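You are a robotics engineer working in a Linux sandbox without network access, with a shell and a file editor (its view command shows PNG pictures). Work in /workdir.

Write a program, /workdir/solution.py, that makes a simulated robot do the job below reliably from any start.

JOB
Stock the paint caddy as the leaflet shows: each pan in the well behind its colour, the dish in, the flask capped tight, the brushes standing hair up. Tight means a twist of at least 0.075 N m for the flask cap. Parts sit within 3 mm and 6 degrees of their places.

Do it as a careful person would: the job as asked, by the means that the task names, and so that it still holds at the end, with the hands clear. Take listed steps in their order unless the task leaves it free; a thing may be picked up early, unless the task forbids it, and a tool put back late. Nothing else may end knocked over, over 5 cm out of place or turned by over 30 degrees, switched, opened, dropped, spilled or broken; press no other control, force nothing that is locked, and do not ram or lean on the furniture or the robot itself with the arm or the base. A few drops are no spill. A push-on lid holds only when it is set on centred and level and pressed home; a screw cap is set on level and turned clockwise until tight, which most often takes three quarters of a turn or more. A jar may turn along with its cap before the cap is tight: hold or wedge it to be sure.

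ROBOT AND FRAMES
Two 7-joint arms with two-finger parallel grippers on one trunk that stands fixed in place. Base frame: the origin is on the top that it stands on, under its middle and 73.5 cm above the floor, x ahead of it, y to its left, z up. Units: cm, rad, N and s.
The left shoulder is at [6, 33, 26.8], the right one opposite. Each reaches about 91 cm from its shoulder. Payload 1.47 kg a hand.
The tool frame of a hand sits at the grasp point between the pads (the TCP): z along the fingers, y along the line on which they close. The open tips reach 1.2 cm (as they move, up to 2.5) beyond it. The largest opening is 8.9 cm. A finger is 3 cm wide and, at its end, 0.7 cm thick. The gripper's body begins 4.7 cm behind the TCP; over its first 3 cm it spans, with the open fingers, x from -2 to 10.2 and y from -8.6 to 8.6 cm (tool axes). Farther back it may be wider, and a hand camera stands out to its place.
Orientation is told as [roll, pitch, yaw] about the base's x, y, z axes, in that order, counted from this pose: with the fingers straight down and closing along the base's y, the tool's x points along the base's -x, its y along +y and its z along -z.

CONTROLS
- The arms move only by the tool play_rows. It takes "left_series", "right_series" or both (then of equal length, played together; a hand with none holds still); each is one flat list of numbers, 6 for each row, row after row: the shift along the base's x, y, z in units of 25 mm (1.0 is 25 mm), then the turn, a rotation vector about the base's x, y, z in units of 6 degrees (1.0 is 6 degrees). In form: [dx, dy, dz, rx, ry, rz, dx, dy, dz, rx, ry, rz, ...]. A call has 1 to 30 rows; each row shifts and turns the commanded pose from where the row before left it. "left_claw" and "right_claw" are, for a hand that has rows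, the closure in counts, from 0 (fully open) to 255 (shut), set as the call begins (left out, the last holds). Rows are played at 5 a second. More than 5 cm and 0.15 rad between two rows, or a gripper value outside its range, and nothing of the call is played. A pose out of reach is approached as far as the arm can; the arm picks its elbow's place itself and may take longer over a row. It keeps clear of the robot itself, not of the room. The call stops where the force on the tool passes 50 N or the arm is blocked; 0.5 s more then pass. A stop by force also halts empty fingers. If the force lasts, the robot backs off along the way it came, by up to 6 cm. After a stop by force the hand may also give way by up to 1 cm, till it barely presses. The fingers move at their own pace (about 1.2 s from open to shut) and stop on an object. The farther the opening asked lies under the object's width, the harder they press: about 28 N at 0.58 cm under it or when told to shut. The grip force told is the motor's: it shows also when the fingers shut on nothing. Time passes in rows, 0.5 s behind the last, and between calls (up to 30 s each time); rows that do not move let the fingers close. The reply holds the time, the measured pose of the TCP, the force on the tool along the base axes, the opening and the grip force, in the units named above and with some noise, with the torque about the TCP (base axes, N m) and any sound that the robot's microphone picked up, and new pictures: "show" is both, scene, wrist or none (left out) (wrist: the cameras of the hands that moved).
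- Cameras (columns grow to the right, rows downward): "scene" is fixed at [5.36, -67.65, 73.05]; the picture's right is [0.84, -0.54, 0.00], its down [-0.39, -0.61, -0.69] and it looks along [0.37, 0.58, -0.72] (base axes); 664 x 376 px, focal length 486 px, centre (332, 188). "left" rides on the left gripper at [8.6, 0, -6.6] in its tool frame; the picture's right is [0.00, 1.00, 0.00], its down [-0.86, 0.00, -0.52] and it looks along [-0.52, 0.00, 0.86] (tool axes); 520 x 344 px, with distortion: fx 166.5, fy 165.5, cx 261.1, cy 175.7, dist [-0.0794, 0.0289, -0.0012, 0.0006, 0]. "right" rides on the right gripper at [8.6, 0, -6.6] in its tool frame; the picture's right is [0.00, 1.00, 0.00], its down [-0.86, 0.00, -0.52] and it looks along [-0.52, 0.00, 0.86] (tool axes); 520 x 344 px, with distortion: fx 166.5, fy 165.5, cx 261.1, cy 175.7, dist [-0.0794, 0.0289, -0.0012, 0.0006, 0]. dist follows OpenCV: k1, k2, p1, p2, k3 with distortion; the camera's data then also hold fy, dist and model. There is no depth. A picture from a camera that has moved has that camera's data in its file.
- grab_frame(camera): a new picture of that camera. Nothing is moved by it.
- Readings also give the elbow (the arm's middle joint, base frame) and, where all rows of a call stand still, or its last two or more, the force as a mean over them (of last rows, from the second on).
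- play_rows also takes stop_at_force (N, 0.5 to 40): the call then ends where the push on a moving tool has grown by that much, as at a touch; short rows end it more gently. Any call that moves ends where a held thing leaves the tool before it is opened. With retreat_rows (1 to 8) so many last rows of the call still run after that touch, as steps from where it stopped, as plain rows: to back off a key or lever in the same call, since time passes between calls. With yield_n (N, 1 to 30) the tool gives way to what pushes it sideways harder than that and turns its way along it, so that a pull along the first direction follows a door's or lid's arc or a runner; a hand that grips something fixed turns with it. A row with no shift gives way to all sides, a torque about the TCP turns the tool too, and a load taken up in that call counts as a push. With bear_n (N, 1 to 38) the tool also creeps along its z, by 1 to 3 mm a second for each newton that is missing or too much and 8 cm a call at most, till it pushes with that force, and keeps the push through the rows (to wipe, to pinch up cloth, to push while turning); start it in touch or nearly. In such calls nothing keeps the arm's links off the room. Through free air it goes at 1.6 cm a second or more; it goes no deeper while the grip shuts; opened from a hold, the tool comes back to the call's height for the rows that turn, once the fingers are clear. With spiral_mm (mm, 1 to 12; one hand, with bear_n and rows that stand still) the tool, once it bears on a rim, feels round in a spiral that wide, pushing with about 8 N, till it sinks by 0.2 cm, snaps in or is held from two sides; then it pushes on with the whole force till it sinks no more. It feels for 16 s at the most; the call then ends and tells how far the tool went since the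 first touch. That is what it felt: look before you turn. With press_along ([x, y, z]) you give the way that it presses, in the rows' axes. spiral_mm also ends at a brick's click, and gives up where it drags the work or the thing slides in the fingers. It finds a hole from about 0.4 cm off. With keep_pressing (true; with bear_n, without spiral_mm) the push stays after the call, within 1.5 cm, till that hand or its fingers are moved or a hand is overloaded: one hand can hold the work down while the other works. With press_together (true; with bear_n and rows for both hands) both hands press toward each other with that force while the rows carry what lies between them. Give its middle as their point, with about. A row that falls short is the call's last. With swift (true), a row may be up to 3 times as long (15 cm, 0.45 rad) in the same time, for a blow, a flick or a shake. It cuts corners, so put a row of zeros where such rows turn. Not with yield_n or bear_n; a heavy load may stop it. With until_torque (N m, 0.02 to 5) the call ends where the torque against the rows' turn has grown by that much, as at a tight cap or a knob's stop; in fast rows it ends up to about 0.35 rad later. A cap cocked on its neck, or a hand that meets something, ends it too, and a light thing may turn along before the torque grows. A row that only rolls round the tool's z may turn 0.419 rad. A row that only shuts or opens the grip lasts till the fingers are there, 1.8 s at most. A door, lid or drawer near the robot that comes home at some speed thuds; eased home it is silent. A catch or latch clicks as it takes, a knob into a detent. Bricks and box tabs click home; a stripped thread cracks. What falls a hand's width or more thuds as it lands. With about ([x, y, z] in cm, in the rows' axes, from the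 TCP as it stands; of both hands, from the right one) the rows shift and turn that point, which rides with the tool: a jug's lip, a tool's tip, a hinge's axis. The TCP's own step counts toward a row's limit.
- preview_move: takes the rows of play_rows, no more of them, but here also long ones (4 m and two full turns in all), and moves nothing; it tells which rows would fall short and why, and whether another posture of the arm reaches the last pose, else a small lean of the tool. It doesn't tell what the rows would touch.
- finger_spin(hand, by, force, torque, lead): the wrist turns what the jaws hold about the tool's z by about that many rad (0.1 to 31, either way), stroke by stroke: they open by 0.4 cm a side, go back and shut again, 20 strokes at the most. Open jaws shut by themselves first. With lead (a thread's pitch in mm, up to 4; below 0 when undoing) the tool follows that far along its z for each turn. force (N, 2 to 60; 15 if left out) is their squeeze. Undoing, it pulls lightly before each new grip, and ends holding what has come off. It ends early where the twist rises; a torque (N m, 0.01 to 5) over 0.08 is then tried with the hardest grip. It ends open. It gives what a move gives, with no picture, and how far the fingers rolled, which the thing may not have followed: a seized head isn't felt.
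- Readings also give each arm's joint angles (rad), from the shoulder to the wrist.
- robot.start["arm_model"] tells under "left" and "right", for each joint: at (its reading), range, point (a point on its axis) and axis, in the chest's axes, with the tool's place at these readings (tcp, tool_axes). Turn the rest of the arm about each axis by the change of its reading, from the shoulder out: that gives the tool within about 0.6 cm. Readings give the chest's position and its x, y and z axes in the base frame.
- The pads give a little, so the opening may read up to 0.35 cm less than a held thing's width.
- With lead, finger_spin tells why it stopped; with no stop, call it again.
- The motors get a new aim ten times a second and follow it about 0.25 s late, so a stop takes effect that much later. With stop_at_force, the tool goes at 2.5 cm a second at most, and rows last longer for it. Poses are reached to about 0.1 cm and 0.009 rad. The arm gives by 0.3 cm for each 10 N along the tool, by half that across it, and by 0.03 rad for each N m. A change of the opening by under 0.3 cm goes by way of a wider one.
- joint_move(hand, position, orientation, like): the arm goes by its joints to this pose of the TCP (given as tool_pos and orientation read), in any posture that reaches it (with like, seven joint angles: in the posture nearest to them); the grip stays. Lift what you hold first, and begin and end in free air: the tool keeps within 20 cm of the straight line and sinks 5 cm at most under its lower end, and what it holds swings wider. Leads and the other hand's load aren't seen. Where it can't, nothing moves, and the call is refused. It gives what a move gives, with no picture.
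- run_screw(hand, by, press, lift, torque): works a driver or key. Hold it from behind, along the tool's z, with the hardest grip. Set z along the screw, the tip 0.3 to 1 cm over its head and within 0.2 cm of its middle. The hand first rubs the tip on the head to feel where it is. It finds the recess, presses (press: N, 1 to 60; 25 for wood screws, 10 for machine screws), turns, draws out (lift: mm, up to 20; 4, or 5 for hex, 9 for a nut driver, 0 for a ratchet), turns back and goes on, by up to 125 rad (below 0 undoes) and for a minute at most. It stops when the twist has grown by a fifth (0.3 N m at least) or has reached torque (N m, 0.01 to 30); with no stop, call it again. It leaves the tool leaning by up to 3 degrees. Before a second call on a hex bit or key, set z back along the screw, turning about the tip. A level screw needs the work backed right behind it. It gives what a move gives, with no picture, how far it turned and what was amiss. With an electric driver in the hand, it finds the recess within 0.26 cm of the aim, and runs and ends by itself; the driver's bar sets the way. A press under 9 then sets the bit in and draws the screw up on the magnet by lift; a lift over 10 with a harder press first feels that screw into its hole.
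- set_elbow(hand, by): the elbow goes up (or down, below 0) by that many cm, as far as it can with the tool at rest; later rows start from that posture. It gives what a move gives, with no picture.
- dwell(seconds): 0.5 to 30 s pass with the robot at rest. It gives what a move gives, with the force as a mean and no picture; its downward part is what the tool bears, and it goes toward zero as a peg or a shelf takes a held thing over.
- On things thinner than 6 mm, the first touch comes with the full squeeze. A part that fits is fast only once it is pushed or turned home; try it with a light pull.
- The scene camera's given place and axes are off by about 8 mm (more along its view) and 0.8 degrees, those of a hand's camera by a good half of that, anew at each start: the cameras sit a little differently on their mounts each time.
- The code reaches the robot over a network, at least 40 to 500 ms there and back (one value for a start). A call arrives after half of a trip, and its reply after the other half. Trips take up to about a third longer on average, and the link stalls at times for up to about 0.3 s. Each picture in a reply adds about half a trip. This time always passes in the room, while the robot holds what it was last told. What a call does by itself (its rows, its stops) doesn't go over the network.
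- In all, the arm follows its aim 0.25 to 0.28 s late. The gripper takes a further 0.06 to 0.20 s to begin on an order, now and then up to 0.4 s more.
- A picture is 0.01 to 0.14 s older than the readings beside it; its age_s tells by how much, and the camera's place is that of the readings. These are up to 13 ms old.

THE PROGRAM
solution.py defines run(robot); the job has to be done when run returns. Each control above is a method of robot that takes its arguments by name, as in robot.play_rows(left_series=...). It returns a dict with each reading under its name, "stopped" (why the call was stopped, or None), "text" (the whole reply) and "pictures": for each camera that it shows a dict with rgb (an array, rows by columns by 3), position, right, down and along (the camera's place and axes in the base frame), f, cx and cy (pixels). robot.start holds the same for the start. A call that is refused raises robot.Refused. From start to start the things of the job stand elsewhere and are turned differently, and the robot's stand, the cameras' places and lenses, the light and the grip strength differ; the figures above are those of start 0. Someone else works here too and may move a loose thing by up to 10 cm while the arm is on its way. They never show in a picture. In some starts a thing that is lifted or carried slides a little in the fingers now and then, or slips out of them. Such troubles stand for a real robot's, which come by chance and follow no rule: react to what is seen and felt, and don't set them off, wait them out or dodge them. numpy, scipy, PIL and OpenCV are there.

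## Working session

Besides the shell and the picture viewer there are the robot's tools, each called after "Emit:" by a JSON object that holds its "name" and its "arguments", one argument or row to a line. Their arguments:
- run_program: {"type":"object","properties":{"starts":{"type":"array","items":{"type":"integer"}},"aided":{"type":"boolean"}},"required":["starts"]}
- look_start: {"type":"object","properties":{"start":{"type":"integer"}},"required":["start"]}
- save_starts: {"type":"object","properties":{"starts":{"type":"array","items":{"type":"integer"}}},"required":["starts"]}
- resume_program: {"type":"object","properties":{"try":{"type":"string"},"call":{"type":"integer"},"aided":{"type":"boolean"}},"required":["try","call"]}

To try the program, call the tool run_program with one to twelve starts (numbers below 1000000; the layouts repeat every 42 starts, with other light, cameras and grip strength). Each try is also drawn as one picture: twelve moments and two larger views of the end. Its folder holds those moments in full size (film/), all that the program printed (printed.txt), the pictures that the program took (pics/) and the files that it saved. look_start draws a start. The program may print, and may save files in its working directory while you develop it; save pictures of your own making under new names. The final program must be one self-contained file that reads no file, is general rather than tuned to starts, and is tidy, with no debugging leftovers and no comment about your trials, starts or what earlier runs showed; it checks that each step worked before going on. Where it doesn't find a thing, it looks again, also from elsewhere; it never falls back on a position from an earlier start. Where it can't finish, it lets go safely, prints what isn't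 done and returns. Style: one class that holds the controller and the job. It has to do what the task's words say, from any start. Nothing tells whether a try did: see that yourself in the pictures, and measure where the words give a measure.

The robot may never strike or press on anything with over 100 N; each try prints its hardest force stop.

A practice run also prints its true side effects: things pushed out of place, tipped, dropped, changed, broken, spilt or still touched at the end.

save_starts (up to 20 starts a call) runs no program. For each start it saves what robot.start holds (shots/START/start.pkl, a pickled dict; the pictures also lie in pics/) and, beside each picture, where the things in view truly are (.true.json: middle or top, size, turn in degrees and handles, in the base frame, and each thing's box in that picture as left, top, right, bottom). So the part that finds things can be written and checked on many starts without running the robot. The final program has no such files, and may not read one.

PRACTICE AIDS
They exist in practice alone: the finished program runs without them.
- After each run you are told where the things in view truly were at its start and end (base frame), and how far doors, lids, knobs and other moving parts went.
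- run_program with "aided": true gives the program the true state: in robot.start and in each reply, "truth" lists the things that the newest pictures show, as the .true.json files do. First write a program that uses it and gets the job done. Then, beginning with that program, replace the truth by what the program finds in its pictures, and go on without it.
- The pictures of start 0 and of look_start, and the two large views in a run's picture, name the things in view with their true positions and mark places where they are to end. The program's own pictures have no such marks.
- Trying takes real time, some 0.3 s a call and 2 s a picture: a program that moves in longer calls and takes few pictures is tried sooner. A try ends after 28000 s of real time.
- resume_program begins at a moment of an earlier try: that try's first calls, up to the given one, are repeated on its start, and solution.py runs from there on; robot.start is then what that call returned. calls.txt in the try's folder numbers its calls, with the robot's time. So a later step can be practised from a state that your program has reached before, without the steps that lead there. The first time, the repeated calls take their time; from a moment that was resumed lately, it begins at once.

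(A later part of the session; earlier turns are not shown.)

```bash
cd /workdir && wc -l src/*.py && cat build.sh && cat src/00_head.py src/10_geom.py src/12_robot.py src/15_model.py
```

```text
   14 src/00_head.py
  192 src/10_geom.py
   77 src/12_robot.py
   92 src/15_model.py
  183 src/20_vision.py
   88 src/25_caddy.py
  176 src/30_search.py
   50 src/35_grasp.py
  175 src/40_ctrl.py
  177 src/50_see.py
   88 src/60_plan.py
  172 src/70_handle.py
    4 src/99_run.py
 1488 total
#!/bin/bash
# build.sh [tail files...]  -> solution.py
cd /workdir
cat src/[0-8]*.py > tmp/sol_core.py
if [ $# -eq 0 ]; then cat tmp/sol_core.py src/99_run.py > solution.py; else cat tmp/sol_core.py "$@" > solution.py; fi
python3 -c "import ast;ast.parse(open('solution.py').read())"
"""Stock the paint caddy in the leaflet's order: pans, dish, flask, cap, brushes.

Everything is found with the hand cameras, which are first calibrated on the caddy's colour marks.
Lengths are in cm, angles in rad, forces in N. A pose is a 4 x 4 matrix in the base frame. A stance
(x, y, z, pitch, yaw) is a pose of the tool in which the jaws close level.
"""
import functools
import itertools
from types import SimpleNamespace

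import cv2
import numpy as np
from scipy.optimize import least_squares, linear_sum_assignment
from scipy.spatial.transform import Rotation

# ---------------------------------------------------------------- geometry

UP, FINGERS_DOWN = np.array([0.0, 0.0, 1.0]), np.diag([-1.0, 1.0, -1.0])


def turn(yaw=0.0, pitch=0.0, roll=0.0):
    """Rotation matrix: roll about x, then pitch about y, then yaw about z."""
    (cz, cy, cx), (sz, sy, sx) = np.cos([yaw, pitch, roll]), np.sin([yaw, pitch, roll])
    return np.array([[cz * cy, cz * sy * sx - sz * cx, cz * sy * cx + sz * sx],
                     [sz * cy, sz * sy * sx + cz * cx, sz * sy * cx - cz * sx],
                     [-sy, cy * sx, cy * cx]])


def spun(spin):
    return cv2.Rodrigues(np.asarray(spin, float))[0]


def spin_of(axes):
    return Rotation.from_matrix(axes).as_rotvec()


def frame(origin=(0, 0, 0), axes=np.eye(3)):
    result = np.eye(4)
    result[:3, :3], result[:3, 3] = axes, origin
    return result


def inverse(pose):
    return frame(-pose[:3, 3] @ pose[:3, :3], pose[:3, :3].T)


def apply(pose, points):
    return np.asarray(points, float) @ pose[:3, :3].T + pose[:3, 3]


def nudged(pose, pivot, shift=(0, 0, 0), spin=(0, 0, 0)):
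    """A pose shifted, and turned about a point of its own, along the outer axes."""
    point = apply(pose, pivot)
    return frame(point + shift, spun(spin)) @ frame(-point) @ pose


def slid(pose, values):
    """A pose shifted by values[:2] on the table and turned by values[2] about the upright."""
    return nudged(pose, (0, 0, 0), (*values[:2], 0), values[2] * UP)


def wrap(angle, period=2 * np.pi):
    return (angle + period / 2) % period - period / 2


def heading(vector):
    return np.arctan2(vector[1], vector[0])


def length(vector):
    return np.linalg.norm(vector, axis=-1)


def unit(vector):
    return vector / (length(vector)[..., None] + 1e-9)


def lean_of(pose):
    return np.arccos(np.clip(pose[2, 2], -1, 1))


def tool_frame(stance):
    return frame(stance[:3], turn(stance[4], stance[3]) @ FINGERS_DOWN)


def stance_of(pose):
    yaw = heading(pose[:3, 1]) - np.pi / 2
    fingers = pose[:3, 2] @ turn(yaw)
    return np.r_[pose[:3, 3], np.arctan2(-fingers[0], -fingers[2]), yaw]


def raised(stance, by):
    return stance + (0, 0, by, 0, 0)


def backed(stance, by):
    """A stance drawn back along its fingers."""
    return stance - np.r_[by * tool_frame(stance)[:3, 2], 0, 0]


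def subdivide(stances, step, swing):
    """Stances along a way, at most step apart in place and swing in angle; the first is left out."""
    way = []
    for start, end in zip(stances, stances[1:]):
        change = np.r_[(end - start)[:3], wrap((end - start)[3:])]
        count = int(np.ceil(max(length(change[:3]) / step, length(change[3:]) / swing, 0.5)))
        way += [start + change * (i + 1) / count for i in range(count)]
    return way


def outline(half_x, half_y, corner=0.0):
    """Anticlockwise outline of a rectangle with rounded corners."""
    steps = np.arange(7.5, 90, 15) if corner else [45.0]
    points = []
    for quarter, signs in enumerate([(1, 1), (-1, 1), (-1, -1), (1, -1)]):
        for angle in np.radians(90 * quarter + np.array(steps)):
            bulge = corner * 1.005 * np.array([np.cos(angle), np.sin(angle)])
            points.append(np.array([half_x - corner, half_y - corner]) * signs + bulge)
    return np.array(points)


def circle(radius):
    return outline(radius, radius, radius)


def block(ring, low, high):
    return [(ring, low, "sharp"), (ring, high, "sharp")]


def solid(*pieces, marks=(), spacing=0.3):
    """Edge model of a body made of convex pieces, each a rising list of levels (outline, z, rim).

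    A "sharp" rim shows whenever one of its faces does, a "soft" one only as a silhouette, None never.
    Marks are further outlines (outline, z) on a top face. The model holds points along the edges with
    the normals of the two faces that meet there, and each piece's planes and corners.
    """
    rows, hulls, corners = [], [], []

    def add(start, end, face_a, face_b, soft):
        count, along = max(1, round(length(end - start) / spacing)), unit(end - start)
        for share in (np.arange(count) + 0.5) / count:
            rows.append(np.concatenate([start + share * (end - start), along, face_a, face_b, (soft, len(hulls))]))

    for levels in pieces:
        rings = np.array([np.c_[ring, np.full(len(ring), z)] for ring, z, _ in levels])
        sides = unit(np.cross(np.roll(rings, -1, 1)[:-1] - rings[:-1], rings[1:] - rings[:-1]))
        faces = [-UP + 0 * sides[0], *sides, UP + 0 * sides[0]]
        for level, i in np.ndindex(rings.shape[:2]):
            if level:
                add(rings[level - 1, i], rings[level, i], faces[level][i - 1], faces[level][i], rings.shape[1] > 4)
            if levels[level][2]:
                add(rings[level, i - 1], rings[level, i], faces[level][i - 1], faces[level + 1][i - 1],
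                    levels[level][2] == "soft")
        offsets = np.r_[(sides * rings[:-1]).sum(2).ravel(), levels[-1][1], -levels[0][1]]
        hulls.append((np.vstack([*sides, UP, -UP]), offsets))
        corners.append(rings.reshape(-1, 3))
    for ring, z in marks:
        for i in range(len(ring)):
            add(np.r_[ring[i - 1], z], np.r_[ring[i], z], UP, UP, False)
    rows = np.array(rows)
    return SimpleNamespace(points=rows[:, :3], along=rows[:, 3:6], face_a=rows[:, 6:9], face_b=rows[:, 9:12],
                           soft=rows[:, 12] > 0, piece=rows[:, 13], hulls=hulls, piece_corners=corners,
                           corners=np.vstack(corners), top=pieces[0][-1][:2])


def distance(shape, pose, other_pose):
    """The farthest that any corner of a shape goes between two poses."""
    return length(apply(pose, shape.corners) - apply(other_pose, shape.corners)).max()


def grounded(shape, pose):
    """A pose raised or lowered till the shape rests on the table."""
    return frame(-apply(pose, shape.corners)[:, 2].min() * UP) @ pose


def placed_hulls(shape, pose):
    """The planes of a shape's pieces in the base frame."""
    return [(normals @ pose[:3, :3].T, offsets + normals @ pose[:3, :3].T @ pose[:3, 3])
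            for normals, offsets in shape.hulls]


def outside(hull, points):
    normals, offsets = hull
    return (points @ normals.T > offsets).any(1)


def hidden_by(hull, points, eye):
    """Which of the points a convex hull hides from the eye."""
    normals, offsets = hull
    room, rate = offsets - 0.02 - points @ normals.T, (eye - points) @ normals.T
    reach = room / np.where(np.abs(rate) < 1e-9, 1e-9, rate)
    return np.where(rate < 0, reach, 0).max(1) < np.where(rate >= 0, reach, 1).min(1)


def gap_between(shape, pose, other, other_pose):
    """The distance between two shapes or somewhat less, up to 3 cm; below zero if they overlap."""
    gap, between = 3.0, inverse(pose) @ other_pose
    for outer, inner, change in ((shape, other, between), (other, shape, inverse(between))):
        points = apply(change, np.vstack([inner.corners, inner.points]))
        for (normals, offsets), corners in zip(outer.hulls, outer.piece_corners):
            near = points[((points > corners.min(0) - gap) & (points < corners.max(0) + gap)).all(1)]
            if len(near):
                gap = min(gap, (near @ normals.T - offsets).max(1).min())
            if gap < 0:
                return gap
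    return gap


# ---------------------------------------------------------------- the robot

HANDS = ("right", "left")
CAMERA_ON_TOOL = frame((8.63, 0, -6.6), turn(0, -0.5425) @ turn(np.pi / 2))
FULL_OPENING, OPENING_PER_COUNT = 8.89, 0.0349
# An arm's column, and the wider zone around its foot that the robot keeps its hands out of.
COLUMN = solid([(circle(6.5), 9, "sharp"), (circle(6.5), 32, "sharp")],
               [(circle(6.6), 0, "sharp"), (circle(8.6), 9, "sharp")], spacing=2.0)
POLE = solid(block(outline(9, 8), 0, 14), spacing=1.0)
TRANSIT_HEIGHTS, ABOVE_BRUSHES, BESIDE_COLUMN = {"right": 11.0, "left": 19.0}, 21.0, 13.0

# Stances about an arm's own base: radius, bearing, z, pitch and yaw counted from the bearing.
PARKS = {"right": (32, -0.95, 28, 0, 2.0), "left": (30, 0.0, 27, 0, 1.6)}
SURVEYS = {"right": [(29, bearing, 16, 0.45, 0.8) for bearing in (-1.05, -0.45, 0.15, 0.75)]
           + [(42, bearing, 16, 0.4, 1.5) for bearing in (1.0, 0.55, 0.05, -0.45)],
           "left": [(44, -1.0, 19, 0.45, 1.0), (42, -0.5, 19, 0.4, 1.5), (33, -0.4, 19, 0.45, 0.8), (42, 0, 19, 0.4, 1.5)]}
# Stances about a point: how far outward and across from it, z, pitch and yaw.
ROUND_VIEWS = [(3, -6, 14, 0, 4.8), (0, 0, 13, 0, 3.3), (1, 6, 12, 0.4, 1.7), (5, 0, 12, 0.45, 0.7)]


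def tip_reach(opening):
    """How far the finger tips stand beyond the TCP; they swing forward as they close."""
    return np.sqrt(5.5 ** 2 - (opening / 2 - 0.9) ** 2) - 3.0


@functools.lru_cache(maxsize=None)
def hand_shape(opening):
    """The hand in the tool's frame; its last two pieces lie behind its camera."""
    def piece(*levels):
        return [(outline(np.ptp(xs) / 2, np.ptp(ys) / 2) + (np.mean(xs), np.mean(ys)), z, "sharp") for xs, ys, z in levels]

    tip, gap, wide, pieces = tip_reach(opening), opening / 2, (-1.55, 1.55), []
    for side in (-1, 1):
        end, finger, heel, knuckle = side * np.array([(gap, gap + 0.75), (gap, gap + 1.2), (gap, gap + 1.6),
                                                      (min(gap, 1.5), gap + 4.6)])
        pieces += [piece((wide, end, tip - 1.0), (wide, end, tip)),
                   piece((wide, finger, tip - 4.0), (wide, finger, tip - 1.0)),
                   piece((wide, knuckle, tip - 7.5), (wide, heel, tip - 4.0))]
    return solid(*pieces, piece(((-2.1, 2.1), (-5.8, 5.8), -7.5), ((-2.1, 2.1), (-5.3, 5.3), -4.4)),
                 piece(((2.0, 11.0), (-2.4, 2.4), -9.5), ((7.0, 10.3), (-2.4, 2.4), -5.6)),
                 piece(((-5.0, 5.0), (-5.0, 5.0), -30.0), ((-3.0, 3.0), (-5.5, 5.5), -7.5)), spacing=0.8)


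def grasp_stance(point, pitch, yaw, width, lead):
    """The stance with its lowest finger corner level with the point and the tips' middle lead beyond it."""
    reach = tip_reach(width)
    offset = (reach * np.sin(pitch) - lead, 0, reach * np.cos(pitch) + 1.5 * abs(np.sin(pitch)))
    return np.r_[point + turn(yaw) @ offset, pitch, yaw]


def arm_chain(arm, angles):
    """The tool's pose at these joint angles, and how each joint moves and turns it."""
    pose, points, axes = arm.chest, [], []
    for point, axis, change in zip(arm.points, arm.axes, angles - arm.angles):
        points.append(apply(pose, point))
        axes.append(pose[:3, :3] @ axis)
        pose = pose @ frame(point, spun(axis * change)) @ frame(-point)
    pose = pose @ arm.tool
    return pose, np.hstack([np.cross(axes, pose[:3, 3] - points), axes]).T


def upright_posture(arm, stance):
    """Joint angles that reach a stance with the elbow straight up, and the least play that they leave a joint."""
    bearing, target = heading(stance[:2] - arm.base), tool_frame(stance)
    angles = np.array([arm.side * bearing, -0.1, 0, 2.3, 0, 1.0, arm.side * wrap(np.pi + bearing - stance[4])])
    for _ in range(30):
        pose, effect = arm_chain(arm, angles)
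        miss = np.r_[(target - pose)[:3, 3] / 25, spin_of(target[:3, :3] @ pose[:3, :3].T)]
        if length(miss) < 0.004:
            angles[6] = wrap(angles[6])
            return angles, min(*angles - arm.limits[:, 0], *arm.limits[:, 1] - angles, angles[3] - 0.7, angles[5] - 0.15)
        effect[:3], effect[:, 2] = effect[:3] / 25, 0
        step = effect.T @ np.linalg.solve(effect @ effect.T + 1e-3 * np.eye(6), miss)
        angles += step * min(1, 0.3 / abs(step).max())
    return angles, -1.0


# ---------------------------------------------------------------- the things

# Colours as they look beside the table's grey; the paints are in the leaflet's order.
TABLE_RGB = np.array([118.0, 121.0, 130.0])
WOOD_RGB, WHITE_RGB, CAP_RGB, HAIR_RGB = (200, 165, 118), (200, 201, 205), (55, 95, 190), (108, 72, 52)
PAINTS = {"blue": (52, 80, 184), "purple": (102, 52, 142), "pink": (225, 131, 177), "red": (190, 46, 48),
          "orange": (219, 116, 50), "yellow": (216, 190, 46), "black": (46, 46, 49), "grey": (128, 132, 139),
          "brown": (101, 64, 47), "beige": (207, 179, 135), "green": (53, 130, 55), "teal": (47, 148, 151)}
HANDLES = {"black": (50, 50, 53), "blue": (54, 70, 142), "red": (146, 48, 50)}

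# The caddy in its own frame: x along the rows toward the dish, y toward the brush holes.
CADDY_TOP = 2.8
WELLS = {colour: (2.8 - 2.8 * (i % 6), 1.6 if i < 6 else -4.0) for i, colour in enumerate(PAINTS)}
DISH_PLACE, FLASK_PLACE = (9.1, -3.5), (9.1, 4.1)
HOLES = {"black": (1.5, 5.7), "blue": (-4.5, 5.7), "red": (-10.5, 5.7)}
BRUSH_RADII = {"black": 0.55, "blue": 0.45, "red": 0.35}
MARKS = ([("label", colour, (x, y - 2.45, CADDY_TOP)) for colour, (x, y) in WELLS.items()]
         + [("dot", colour, (x + 1.6, y, CADDY_TOP)) for colour, (x, y) in HOLES.items()]
         + [("hole", colour, (x, y, CADDY_TOP)) for colour, (x, y) in HOLES.items()])
MARK_PLACES = np.array([place for _, _, place in MARKS])
THREAD_LENGTH, THREAD_PITCH_MM, CAP_TORQUE = 0.83, 2.8, 0.12
# How many grasps and searches are spent on one thing, and how long the whole job may take.
PATIENCE, TIME_LIMIT = 12, 3000.0

# How far each kind of thing may be tipped over and the heights of what it may lie on, the usual ones first.
ON_SIDE, ON_HEAD = np.pi / 2, np.pi
BRUSH_REST, WELL_FLOOR, PANS_TOP, FLASK_NECK = 1.35, 2.2, 3.63, 7.0
WAYS_TO_LIE = {"pan": ((0, ON_SIDE, ON_HEAD), (0, CADDY_TOP, PANS_TOP)),
               "dish": ((0, ON_HEAD), (0, CADDY_TOP, PANS_TOP)),
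               "flask": ((0, ON_SIDE), (0, CADDY_TOP, PANS_TOP)),
               "cap": ((0, ON_SIDE, ON_HEAD), (0, CADDY_TOP, PANS_TOP, FLASK_NECK)),
               "brush": ((ON_SIDE,), (BRUSH_REST, 0, CADDY_TOP, PANS_TOP))}

CADDY = solid(block(outline(13.5, 7.5), 0, CADDY_TOP),
              marks=[(circle(2.85) + DISH_PLACE, CADDY_TOP), (outline(1.75, 1.75) + FLASK_PLACE, CADDY_TOP)])
LEAFLET = solid([(outline(20, 21.5) + (20, 0), 0, "sharp"), (outline(12, 21.5) + (28, 0), 27.5, "sharp")], spacing=1.0)
PAN = solid([(outline(0.91, 1.51), 0.87, None), (outline(0.91, 1.51), 1.43, "sharp")], block(outline(0.98, 1.57), 0, 0.87))
DISH = solid([(circle(2.75), 0, None), (circle(2.84), 1.68, "sharp")], marks=[(circle(2.5), 1.68)])
FLASK = solid(block(outline(1.69, 1.69, 0.39), 0, 4.68), [(circle(1.11), 4.68, None), (circle(1.11), 6.17, "sharp")],
              marks=[(circle(0.86), 6.17)])
CAP = solid(block(circle(1.4), 0, 1.4))


def brush_shape(radius):
    """A brush standing on its end: handle, ferrule and hair."""
    def levels(*rows):
        return [(circle(share * radius), z, rim) for share, z, rim in rows]

    return solid(levels((0.7, 0, "soft"), (1, 0.4 * radius, "soft"), (1, 8, None), (0.88, 11.35, "sharp")),
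                 levels((0.86, 11.35, None), (0.68, 13.75, "sharp")),
                 levels((0.62, 13.75, None), (0.76, 14.35, None), (0.52, 15.1, None), (0.08, 16, None)))


def list_things():
    """The things of the job in the leaflet's order.

    Each has its seat in the caddy's frame, how far it sinks from the rim into that seat, its widths
    in the jaws along its y and x, the number of turns in which it looks the same (12 if round), and
    patches of points with the colour that they show from above (1), below (-1) or anywhere (0).
    It is held at one of its anchors.
    """
    def thing(name, shape, seat, sink, widths, turns, *patches):
        middle = UP * shape.corners[:, 2].max() / 2
        anchors = [UP * 6.5, UP * 5.5, UP * 8] if "brush" in name else [middle]
        return SimpleNamespace(name=name, kind=name.split()[-1], shape=shape, seat=frame(seat), sink=sink,
                               widths=widths, turns=turns, patches=patches, middle=middle, anchors=anchors,
                               pose=None, last_place=None, done=False, patience=PATIENCE)

    def patch(half_x, half_y, z):
        return [(x * half_x, y * half_y, z) for x in (-1, 0, 1) for y in (-1, -0.5, 0, 0.5, 1)]

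    pans = [thing(colour + " pan", PAN, (*well, WELL_FLOOR), 0.6, (3.2, 2.0), 2,
                  (patch(0.5, 1.0, 1.43), PAINTS[colour], 1), (patch(0.5, 1.0, 0), WHITE_RGB, -1))
            for colour, well in WELLS.items()]
    brushes = [thing(colour + " brush", brush_shape(radius), (*HOLES[colour], 0.6), 2.2, (2 * radius,), 12,
                     (np.outer(range(3, 11), UP), HANDLES[colour], 0), (np.outer((14.2, 14.4, 14.6), UP), HAIR_RGB, 0))
               for colour, radius in BRUSH_RADII.items()]
    return [*pans,
            thing("dish", DISH, (*DISH_PLACE, WELL_FLOOR), 0.6, (5.55,), 12, (patch(1.2, 1.2, 0.8), WHITE_RGB, 0)),
            thing("flask", FLASK, (*FLASK_PLACE, 1.2), 1.6, (3.4, 3.4), 4,
                  ([(*corner, 4.68) for corner in outline(1.2, 1.2)], WHITE_RGB, 0)),
            thing("cap", CAP, (*FLASK_PLACE, 6.3), 0.0, (2.85,), 12, (patch(0.6, 0.6, 1.4), CAP_RGB, 0)),
            *brushes]


def misfit(thing, pose, other_pose):
    """About how far a thing's corners go between two poses, whichever of its like sides is in front."""
    ends = np.outer((0, 2), thing.middle)
    twist = wrap(heading((inverse(pose) @ other_pose)[:, 0]), 2 * np.pi / thing.turns) * (thing.turns < 12)
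    return length(apply(pose, ends) - apply(other_pose, ends)).max() + 1.5 * abs(twist)
```

```bash
cd /workdir && cat src/20_vision.py src/25_caddy.py
```

```text
# ---------------------------------------------------------------- pictures

def project(view, points):
    """Pixel places of points; those behind the camera or far beside it land outside the picture."""
    local = (points - view.pose[:3, 3]) @ view.pose[:3, :3]
    depth = np.maximum(local[..., 2], 1e-3)
    x, y = np.clip(local[..., 0] / depth, -4, 4), np.clip(local[..., 1] / depth, -4, 4)
    k1, k2, p1, p2, k3 = view.dist
    square = x * x + y * y
    gain = 1 + square * (k1 + square * (k2 + square * k3))
    bent = np.stack([x * gain + 2 * p1 * x * y + p2 * (square + 2 * x * x),
                     y * gain + 2 * p2 * x * y + p1 * (square + 2 * y * y)], -1)
    return bent * view.focal + view.centre


def sample(image, pixels):
    """Interpolated values of an image at an array of pixel places; zero outside."""
    flat = np.clip(pixels.reshape(-1, 2), -9, 9999).astype(np.float32)
    padded = np.pad(flat, ((0, 1024 - len(flat) % 1024), (0, 0))).reshape(-1, 1024, 2)
    values = cv2.remap(image, padded, None, cv2.INTER_LINEAR)
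    return values.reshape(-1, *image.shape[2:])[:len(flat)].reshape(pixels.shape[:-1] + image.shape[2:])


def plane_patch(view, pose, half_x, half_y, step):
    """The picture laid flat on a patch of a frame's xy plane (rows along y), and where it is valid."""
    x, y = np.meshgrid(*(np.arange(-round(half / step), round(half / step) + 1) * step for half in (half_x, half_y)))
    pixels = project(view, apply(pose, np.dstack([x, y, 0 * x])))
    return sample(view.rgb, pixels), sample(view.free, pixels) > 0.9


def tint(rgb):
    """Hue and saturation of colours as two numbers that do not depend on brightness."""
    level = np.log(np.asarray(rgb, np.float32) + 12)
    return np.stack([level[..., 0] - level[..., 2], level[..., 1] - (level[..., 0] + level[..., 2]) / 2], -1)


def table_colour(view):
    """The table's colour in a view: the commonest greyish one in front of the robot."""
    patch, valid = plane_patch(view, frame((28, -5, 0)), 20, 32, 0.7)
    colours = patch[valid & (length(tint(patch) - tint(TABLE_RGB)) < 0.22)]
    return np.median(colours, 0) if len(colours) > 50 else TABLE_RGB


def colour_traits(rgb, table):
    """A colour's tint and brightness, counted from the table's."""
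    return np.r_[tint(rgb) - tint(table), 0.6 * np.log((np.mean(rgb) + 12) / (np.mean(table) + 12))]


def colour_gap(traits, rgb):
    """How far the traits that were seen are from those of a colour, which glare may have washed out."""
    return min(length(traits - colour_traits(np.add(rgb, glare), TABLE_RGB + glare / 2)) for glare in (-15, 0, 15, 35))


def make_view(picture, mount, opening):
    """A hand camera's picture with its corrected pose, its edge strengths and the hand masked out."""
    axes = Rotation.from_matrix(np.array([picture[key] for key in ("right", "down", "along")]).T).as_matrix()
    view = SimpleNamespace(told=frame(picture["position"], axes), rgb=picture["rgb"].astype(np.float32),
                           focal=np.array([picture["f"], picture.get("fy", picture["f"])]),
                           centre=np.array([picture["cx"], picture["cy"]]),
                           dist=np.array(picture.get("dist", np.zeros(5)), float))
    view.tool = view.told @ inverse(CAMERA_ON_TOOL)
    remount(view, mount)
    fine = cv2.resize(np.log(view.rgb + 25), None, fx=2, fy=2, interpolation=cv2.INTER_CUBIC)
    fine = cv2.GaussianBlur(fine, (0, 0), 0.8)
    across, down = (cv2.Sobel(fine, cv2.CV_32F, dx, 1 - dx, scale=0.25) for dx in (1, 0))
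    view.edges = np.dstack([(a * b).mean(2) for a, b in ((across, across), (across, down), (down, down))])
    view.free = np.zeros(view.rgb.shape[:2], np.float32)
    view.free[3:-3, 3:-3] = 1
    hand = hand_shape(round(opening, 1))
    view.screens = placed_hulls(hand, view.tool)[:-2]
    for piece in hand.piece_corners[:-2]:
        corners = cv2.convexHull(project(view, apply(view.tool, piece)).astype(np.float32))
        cv2.fillConvexPoly(view.free, np.round(corners).astype(np.int32), 0)
    view.table = table_colour(view)
    return view


def remount(view, mount):
    view.pose = view.told @ frame(mount[:3], spun(mount[3:]))


def edge_strength(view, pixels, normals):
    """Size of the colour gradient along the normals, and across them."""
    tensor = sample(view.edges, 2 * pixels + 0.5)
    nx, ny = normals[..., 0], normals[..., 1]
    square = tensor[..., 0] * nx * nx + 2 * tensor[..., 1] * nx * ny + tensor[..., 2] * ny * ny
    return np.sqrt(np.maximum(square, 0)), np.sqrt(np.maximum(tensor[..., 0] + tensor[..., 2] - square, 0))


def in_sight(view, points, screens=()):
    """Which of the points lie in the picture and behind neither the hand nor one of the screens."""
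    pixels = project(view, points)
    shown = ((pixels > 3) & (pixels < np.subtract(view.free.shape[::-1], 4))).all(1)
    for hull in (*view.screens, *screens):
        shown[shown] = ~hidden_by(hull, points[shown], view.pose[:3, 3])
    return shown


def visible_edges(view, shape, pose, screens=()):
    """Edge points of a shape that the view shows, and their normals in the picture."""
    eye = apply(inverse(pose), view.pose[:3, 3])
    front_a, front_b = (((eye - shape.points) * face).sum(1) > 0 for face in (shape.face_a, shape.face_b))
    index = np.flatnonzero(np.where(shape.soft, front_a ^ front_b, front_a | front_b))
    for number, hull in enumerate(shape.hulls):
        index = index[(shape.piece[index] == number) | ~hidden_by(hull, shape.points[index], eye)]
    index = index[in_sight(view, apply(pose, shape.points[index]), screens)]
    start, end = (project(view, apply(pose, shape.points[index] + by * shape.along[index])) for by in (0, 0.02))
    return shape.points[index], unit(end - start)[:, ::-1] * (1, -1)


def edge_match(view, pixels, normals):
    """Near 1 where the picture has a clean edge across the normal, near 0 where it has none."""
    along, across = edge_strength(view, pixels, normals)
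    return (along - across) / (along + across + 0.035)


def shape_score(views, shape, pose, screens=()):
    """How well a shape's edges lie on edges of the pictures."""
    matches = [np.zeros(4)]
    for view in views:
        points, normals = visible_edges(view, shape, pose, screens)
        matches.append(edge_match(view, project(view, apply(pose, points)), normals))
    return float(np.concatenate(matches).mean())


def score_gain(views, shape, pose, other_pose, screens=()):
    return shape_score(views, shape, pose, screens) - shape_score(views, shape, other_pose, screens)


def shift_grid(reach, step):
    """Level shifts of up to reach each way."""
    steps = np.arange(-round(reach / step), round(reach / step) + 1) * step
    return np.array([(x, y, 0) for x in steps for y in steps])


def scan_shape(views, shape, poses, shifts, screens=(), toll=0.0):
    """The best of all the poses, each tried at all the shifts; each cm away from the first pose costs the toll."""
    best = (-np.inf, poses[0])
    for pose in poses:
        total, count = np.zeros(len(shifts)), 8
        for view in views:
            points, normals = visible_edges(view, shape, pose, screens)
            total += edge_match(view, project(view, apply(pose, points) + shifts[:, None]), normals).sum(1)
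            count += len(points)
        scores = total / count - toll * (length(shifts) + distance(shape, pose, poses[0]))
        if scores.max() > best[0]:
            best = (scores.max(), frame(shifts[scores.argmax()]) @ pose)
    return best[1]


def fit_shape(views, shape, pose_of, spreads, screens=()):
    """Slide a shape's edges onto those of the pictures.

    pose_of turns values into a pose; they start at zero and are believed to within their spreads.
    Returns the values that fit best.
    """
    spreads = np.array(spreads, float)
    values = np.zeros(len(spreads))
    for reach in (2.0, 1.5, 1.0, 1.0):
        pose, offsets = pose_of(values), np.arange(-reach, reach + 0.01, 0.25)
        others = [pose_of(values + 1e-3 * change) for change in np.eye(len(values))]
        slopes, gaps, weights = [np.zeros((0, len(values)))], [np.zeros(0)], [np.zeros(0)]
        for view in views:
            points, normals = visible_edges(view, shape, pose, screens)
            pixels, rows = project(view, apply(pose, points)), np.arange(len(points))
            profile, _ = edge_strength(view, pixels[:, None] + offsets[:, None] * normals[:, None], normals[:, None])
            crest = (profile[:, 1:-1] >= profile[:, :-2]) & (profile[:, 1:-1] > profile[:, 2:])
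            peak = (crest * profile[:, 1:-1] * np.exp(-(offsets[1:-1] / reach) ** 2)).argmax(1)
            before, top, after = (profile[rows, peak + i] for i in range(3))
            shift = np.clip(0.5 * (before - after) / np.minimum(before - 2 * top + after, -1e-9), -1, 1)
            gaps.append(offsets[peak + 1] + 0.25 * shift)
            weights.append(crest[rows, peak] * top ** 2 / (top ** 2 + 0.05 ** 2))
            slopes.append(np.stack([((project(view, apply(other, points)) - pixels) * normals).sum(1) / 1e-3
                                    for other in others], 1))
        slope, gap, weight, step = np.vstack(slopes), np.concatenate(gaps), np.concatenate(weights), 0 * values
        for _ in range(5):
            trust = weight / (1 + ((gap - slope @ step) / (0.4 * reach)) ** 2)
            step = np.linalg.solve(slope.T * trust @ slope + np.diag(spreads ** -2),
                                   slope.T * trust @ gap - values / spreads ** 2)
        values = values + step
    return values



# ---------------------------------------------------------------- the caddy's marks

def paint_mark(image, x, y, kind, colour):
    """Draw one of the caddy's marks; x and y are the pixels' places counted from its middle."""
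    if kind == "label":
        image[(abs(x) < 1.17) & (abs(y) < 0.67)] = (228, 224, 216)
        image[(abs(x / 0.97) ** 4 + abs(y / 0.47) ** 4) < 1] = PAINTS[colour]
    elif kind == "dot":
        image[np.hypot(x, y) < 0.5] = PAINTS[colour]
    else:
        image[np.hypot(x, y) < BRUSH_RADII[colour] + 0.05] = (65, 42, 20)


def find_marks(view, caddy, reach, screens=()):
    """Numbers and pixel places of the caddy's marks found within reach of their places, and how many should show."""
    step, numbers, pixels, expected = 0.05, [], [], 0
    margin = round(reach / step)
    x, y = np.meshgrid(*[np.arange(-40, 41) * step] * 2)
    for number, (kind, colour, place) in enumerate(MARKS):
        spot, (wide, high) = caddy @ frame(place), (25, 15) if kind == "label" else (16, 16)
        rim = apply(spot, np.c_[outline(wide * step, high * step), np.zeros(4)])
        if not in_sight(view, rim, screens).all():
            continue
        drawing, expected = np.full((81, 81, 3), WOOD_RGB, np.float32), expected + 1
        paint_mark(drawing, x, y, kind, colour)
        blur = 0.8 * length(spot[:3, 3] - view.pose[:3, 3]) / view.focal[0] / step
        drawing = cv2.GaussianBlur(drawing, (0, 0), blur)[40 - high:41 + high, 40 - wide:41 + wide]
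        patch, _ = plane_patch(view, spot, (wide + margin) * step, (high + margin) * step, step)
        match = cv2.matchTemplate(patch, drawing, cv2.TM_CCOEFF_NORMED)
        row, column = np.unravel_index(match.argmax(), match.shape)
        if match.max() > 0.78 and 0 < min(row, column) and max(row, column) < 2 * margin:
            fine = [0.5 * (a - c) / min(a - 2 * b + c, -1e-9)
                    for a, b, c in (match[row, column - 1:column + 2], match[row - 1:row + 2, column])]
            pixel = project(view, apply(spot, np.r_[(np.add((column, row), fine) - margin) * step, 0]))
            seen = colour_traits(sample(view.rgb, pixel), view.table)
            rivals = {"label": PAINTS, "dot": HOLES, "hole": [colour]}[kind]
            if min(rivals, key=lambda rival: colour_gap(seen, PAINTS[rival])) == colour:
                numbers, pixels = [*numbers, number], [*pixels, pixel]
    return np.array(numbers, int), np.array(pixels).reshape(-1, 2), expected


def fit_caddy(views, caddy, reach, mount=None, screens=()):
    """Fit the caddy to its marks, and with it the camera's mount if one is given.

    Returns the caddy's pose, the mount, the number of marks that agree with them and the number that should show.
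    """
    numbers, pixels, expected = zip(*(find_marks(view, caddy, reach, screens) for view in views))

    def misses(values):
        for view in views if mount is not None else ():
            remount(view, values[3:])
        places = apply(slid(caddy, values), MARK_PLACES)
        return np.vstack([project(view, places[found]) for view, found in zip(views, numbers)]) - np.vstack(pixels)

    start = np.r_[np.zeros(3), [] if mount is None else mount]
    stiffness = np.array([0.1, 0.1, 8.0, 0.4, 0.4, 0.4, 20, 20, 20])[:len(start)]
    values = least_squares(lambda v: np.r_[misses(v).ravel(), v * stiffness], start, loss="soft_l1", f_scale=0.3).x
    agreeing = int((length(misses(values)) < 1.0).sum())
    return slid(caddy, values), None if mount is None else values[3:], agreeing, sum(expected)


def spot_caddy(views):
    """Rough pose of the caddy, from the colours of its top."""
    step, middle = 0.4, frame((30, -15, CADDY_TOP))
    colours, weights = 0, 0
    for view in views:
        patch, valid = plane_patch(view, middle, 30, 50, step)
        colours, weights = colours + (tint(patch) - tint(view.table)) * valid[..., None], weights + valid
    colours, valid = np.float32(colours / np.maximum(weights, 1)[..., None]), weights > 0
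    x, y = np.meshgrid(*[np.arange(-44, 45) * step] * 2)
    best = (-np.inf, None)
    for yaw in np.radians(np.arange(0, 360, 4)):
        u, v = x * np.cos(yaw) + y * np.sin(yaw), y * np.cos(yaw) - x * np.sin(yaw)
        drawing = np.full((89, 89, 3), TABLE_RGB, np.float32)
        drawing[(abs(u) < 13.5) & (abs(v) < 7.5)] = WOOD_RGB
        for kind, colour, place in MARKS:
            paint_mark(drawing, u - place[0], v - place[1], kind, colour)
        model = cv2.GaussianBlur(tint(drawing) - tint(TABLE_RGB), (0, 0), 0.8)
        model -= ((abs(u) < 15.5) & (abs(v) < 9.5) & ((abs(u) > 13.5) | (abs(v) > 7.5)))[..., None] * np.float32([0.2, 0])
        gain = sum(cv2.filter2D(colours[..., i].clip(-1.2, 1.2), -1, model[..., i], borderType=cv2.BORDER_CONSTANT)
                   for i in range(2))
        gain -= 0.3 * cv2.filter2D(np.float32(valid), -1, (model ** 2).sum(2), borderType=cv2.BORDER_CONSTANT)
        row, column = np.unravel_index(gain.argmax(), gain.shape)
        if gain.max() > best[0]:
            best = (gain.max(), frame((column * step, row * step - 65, 0), turn(yaw)))
    return best[1]
```

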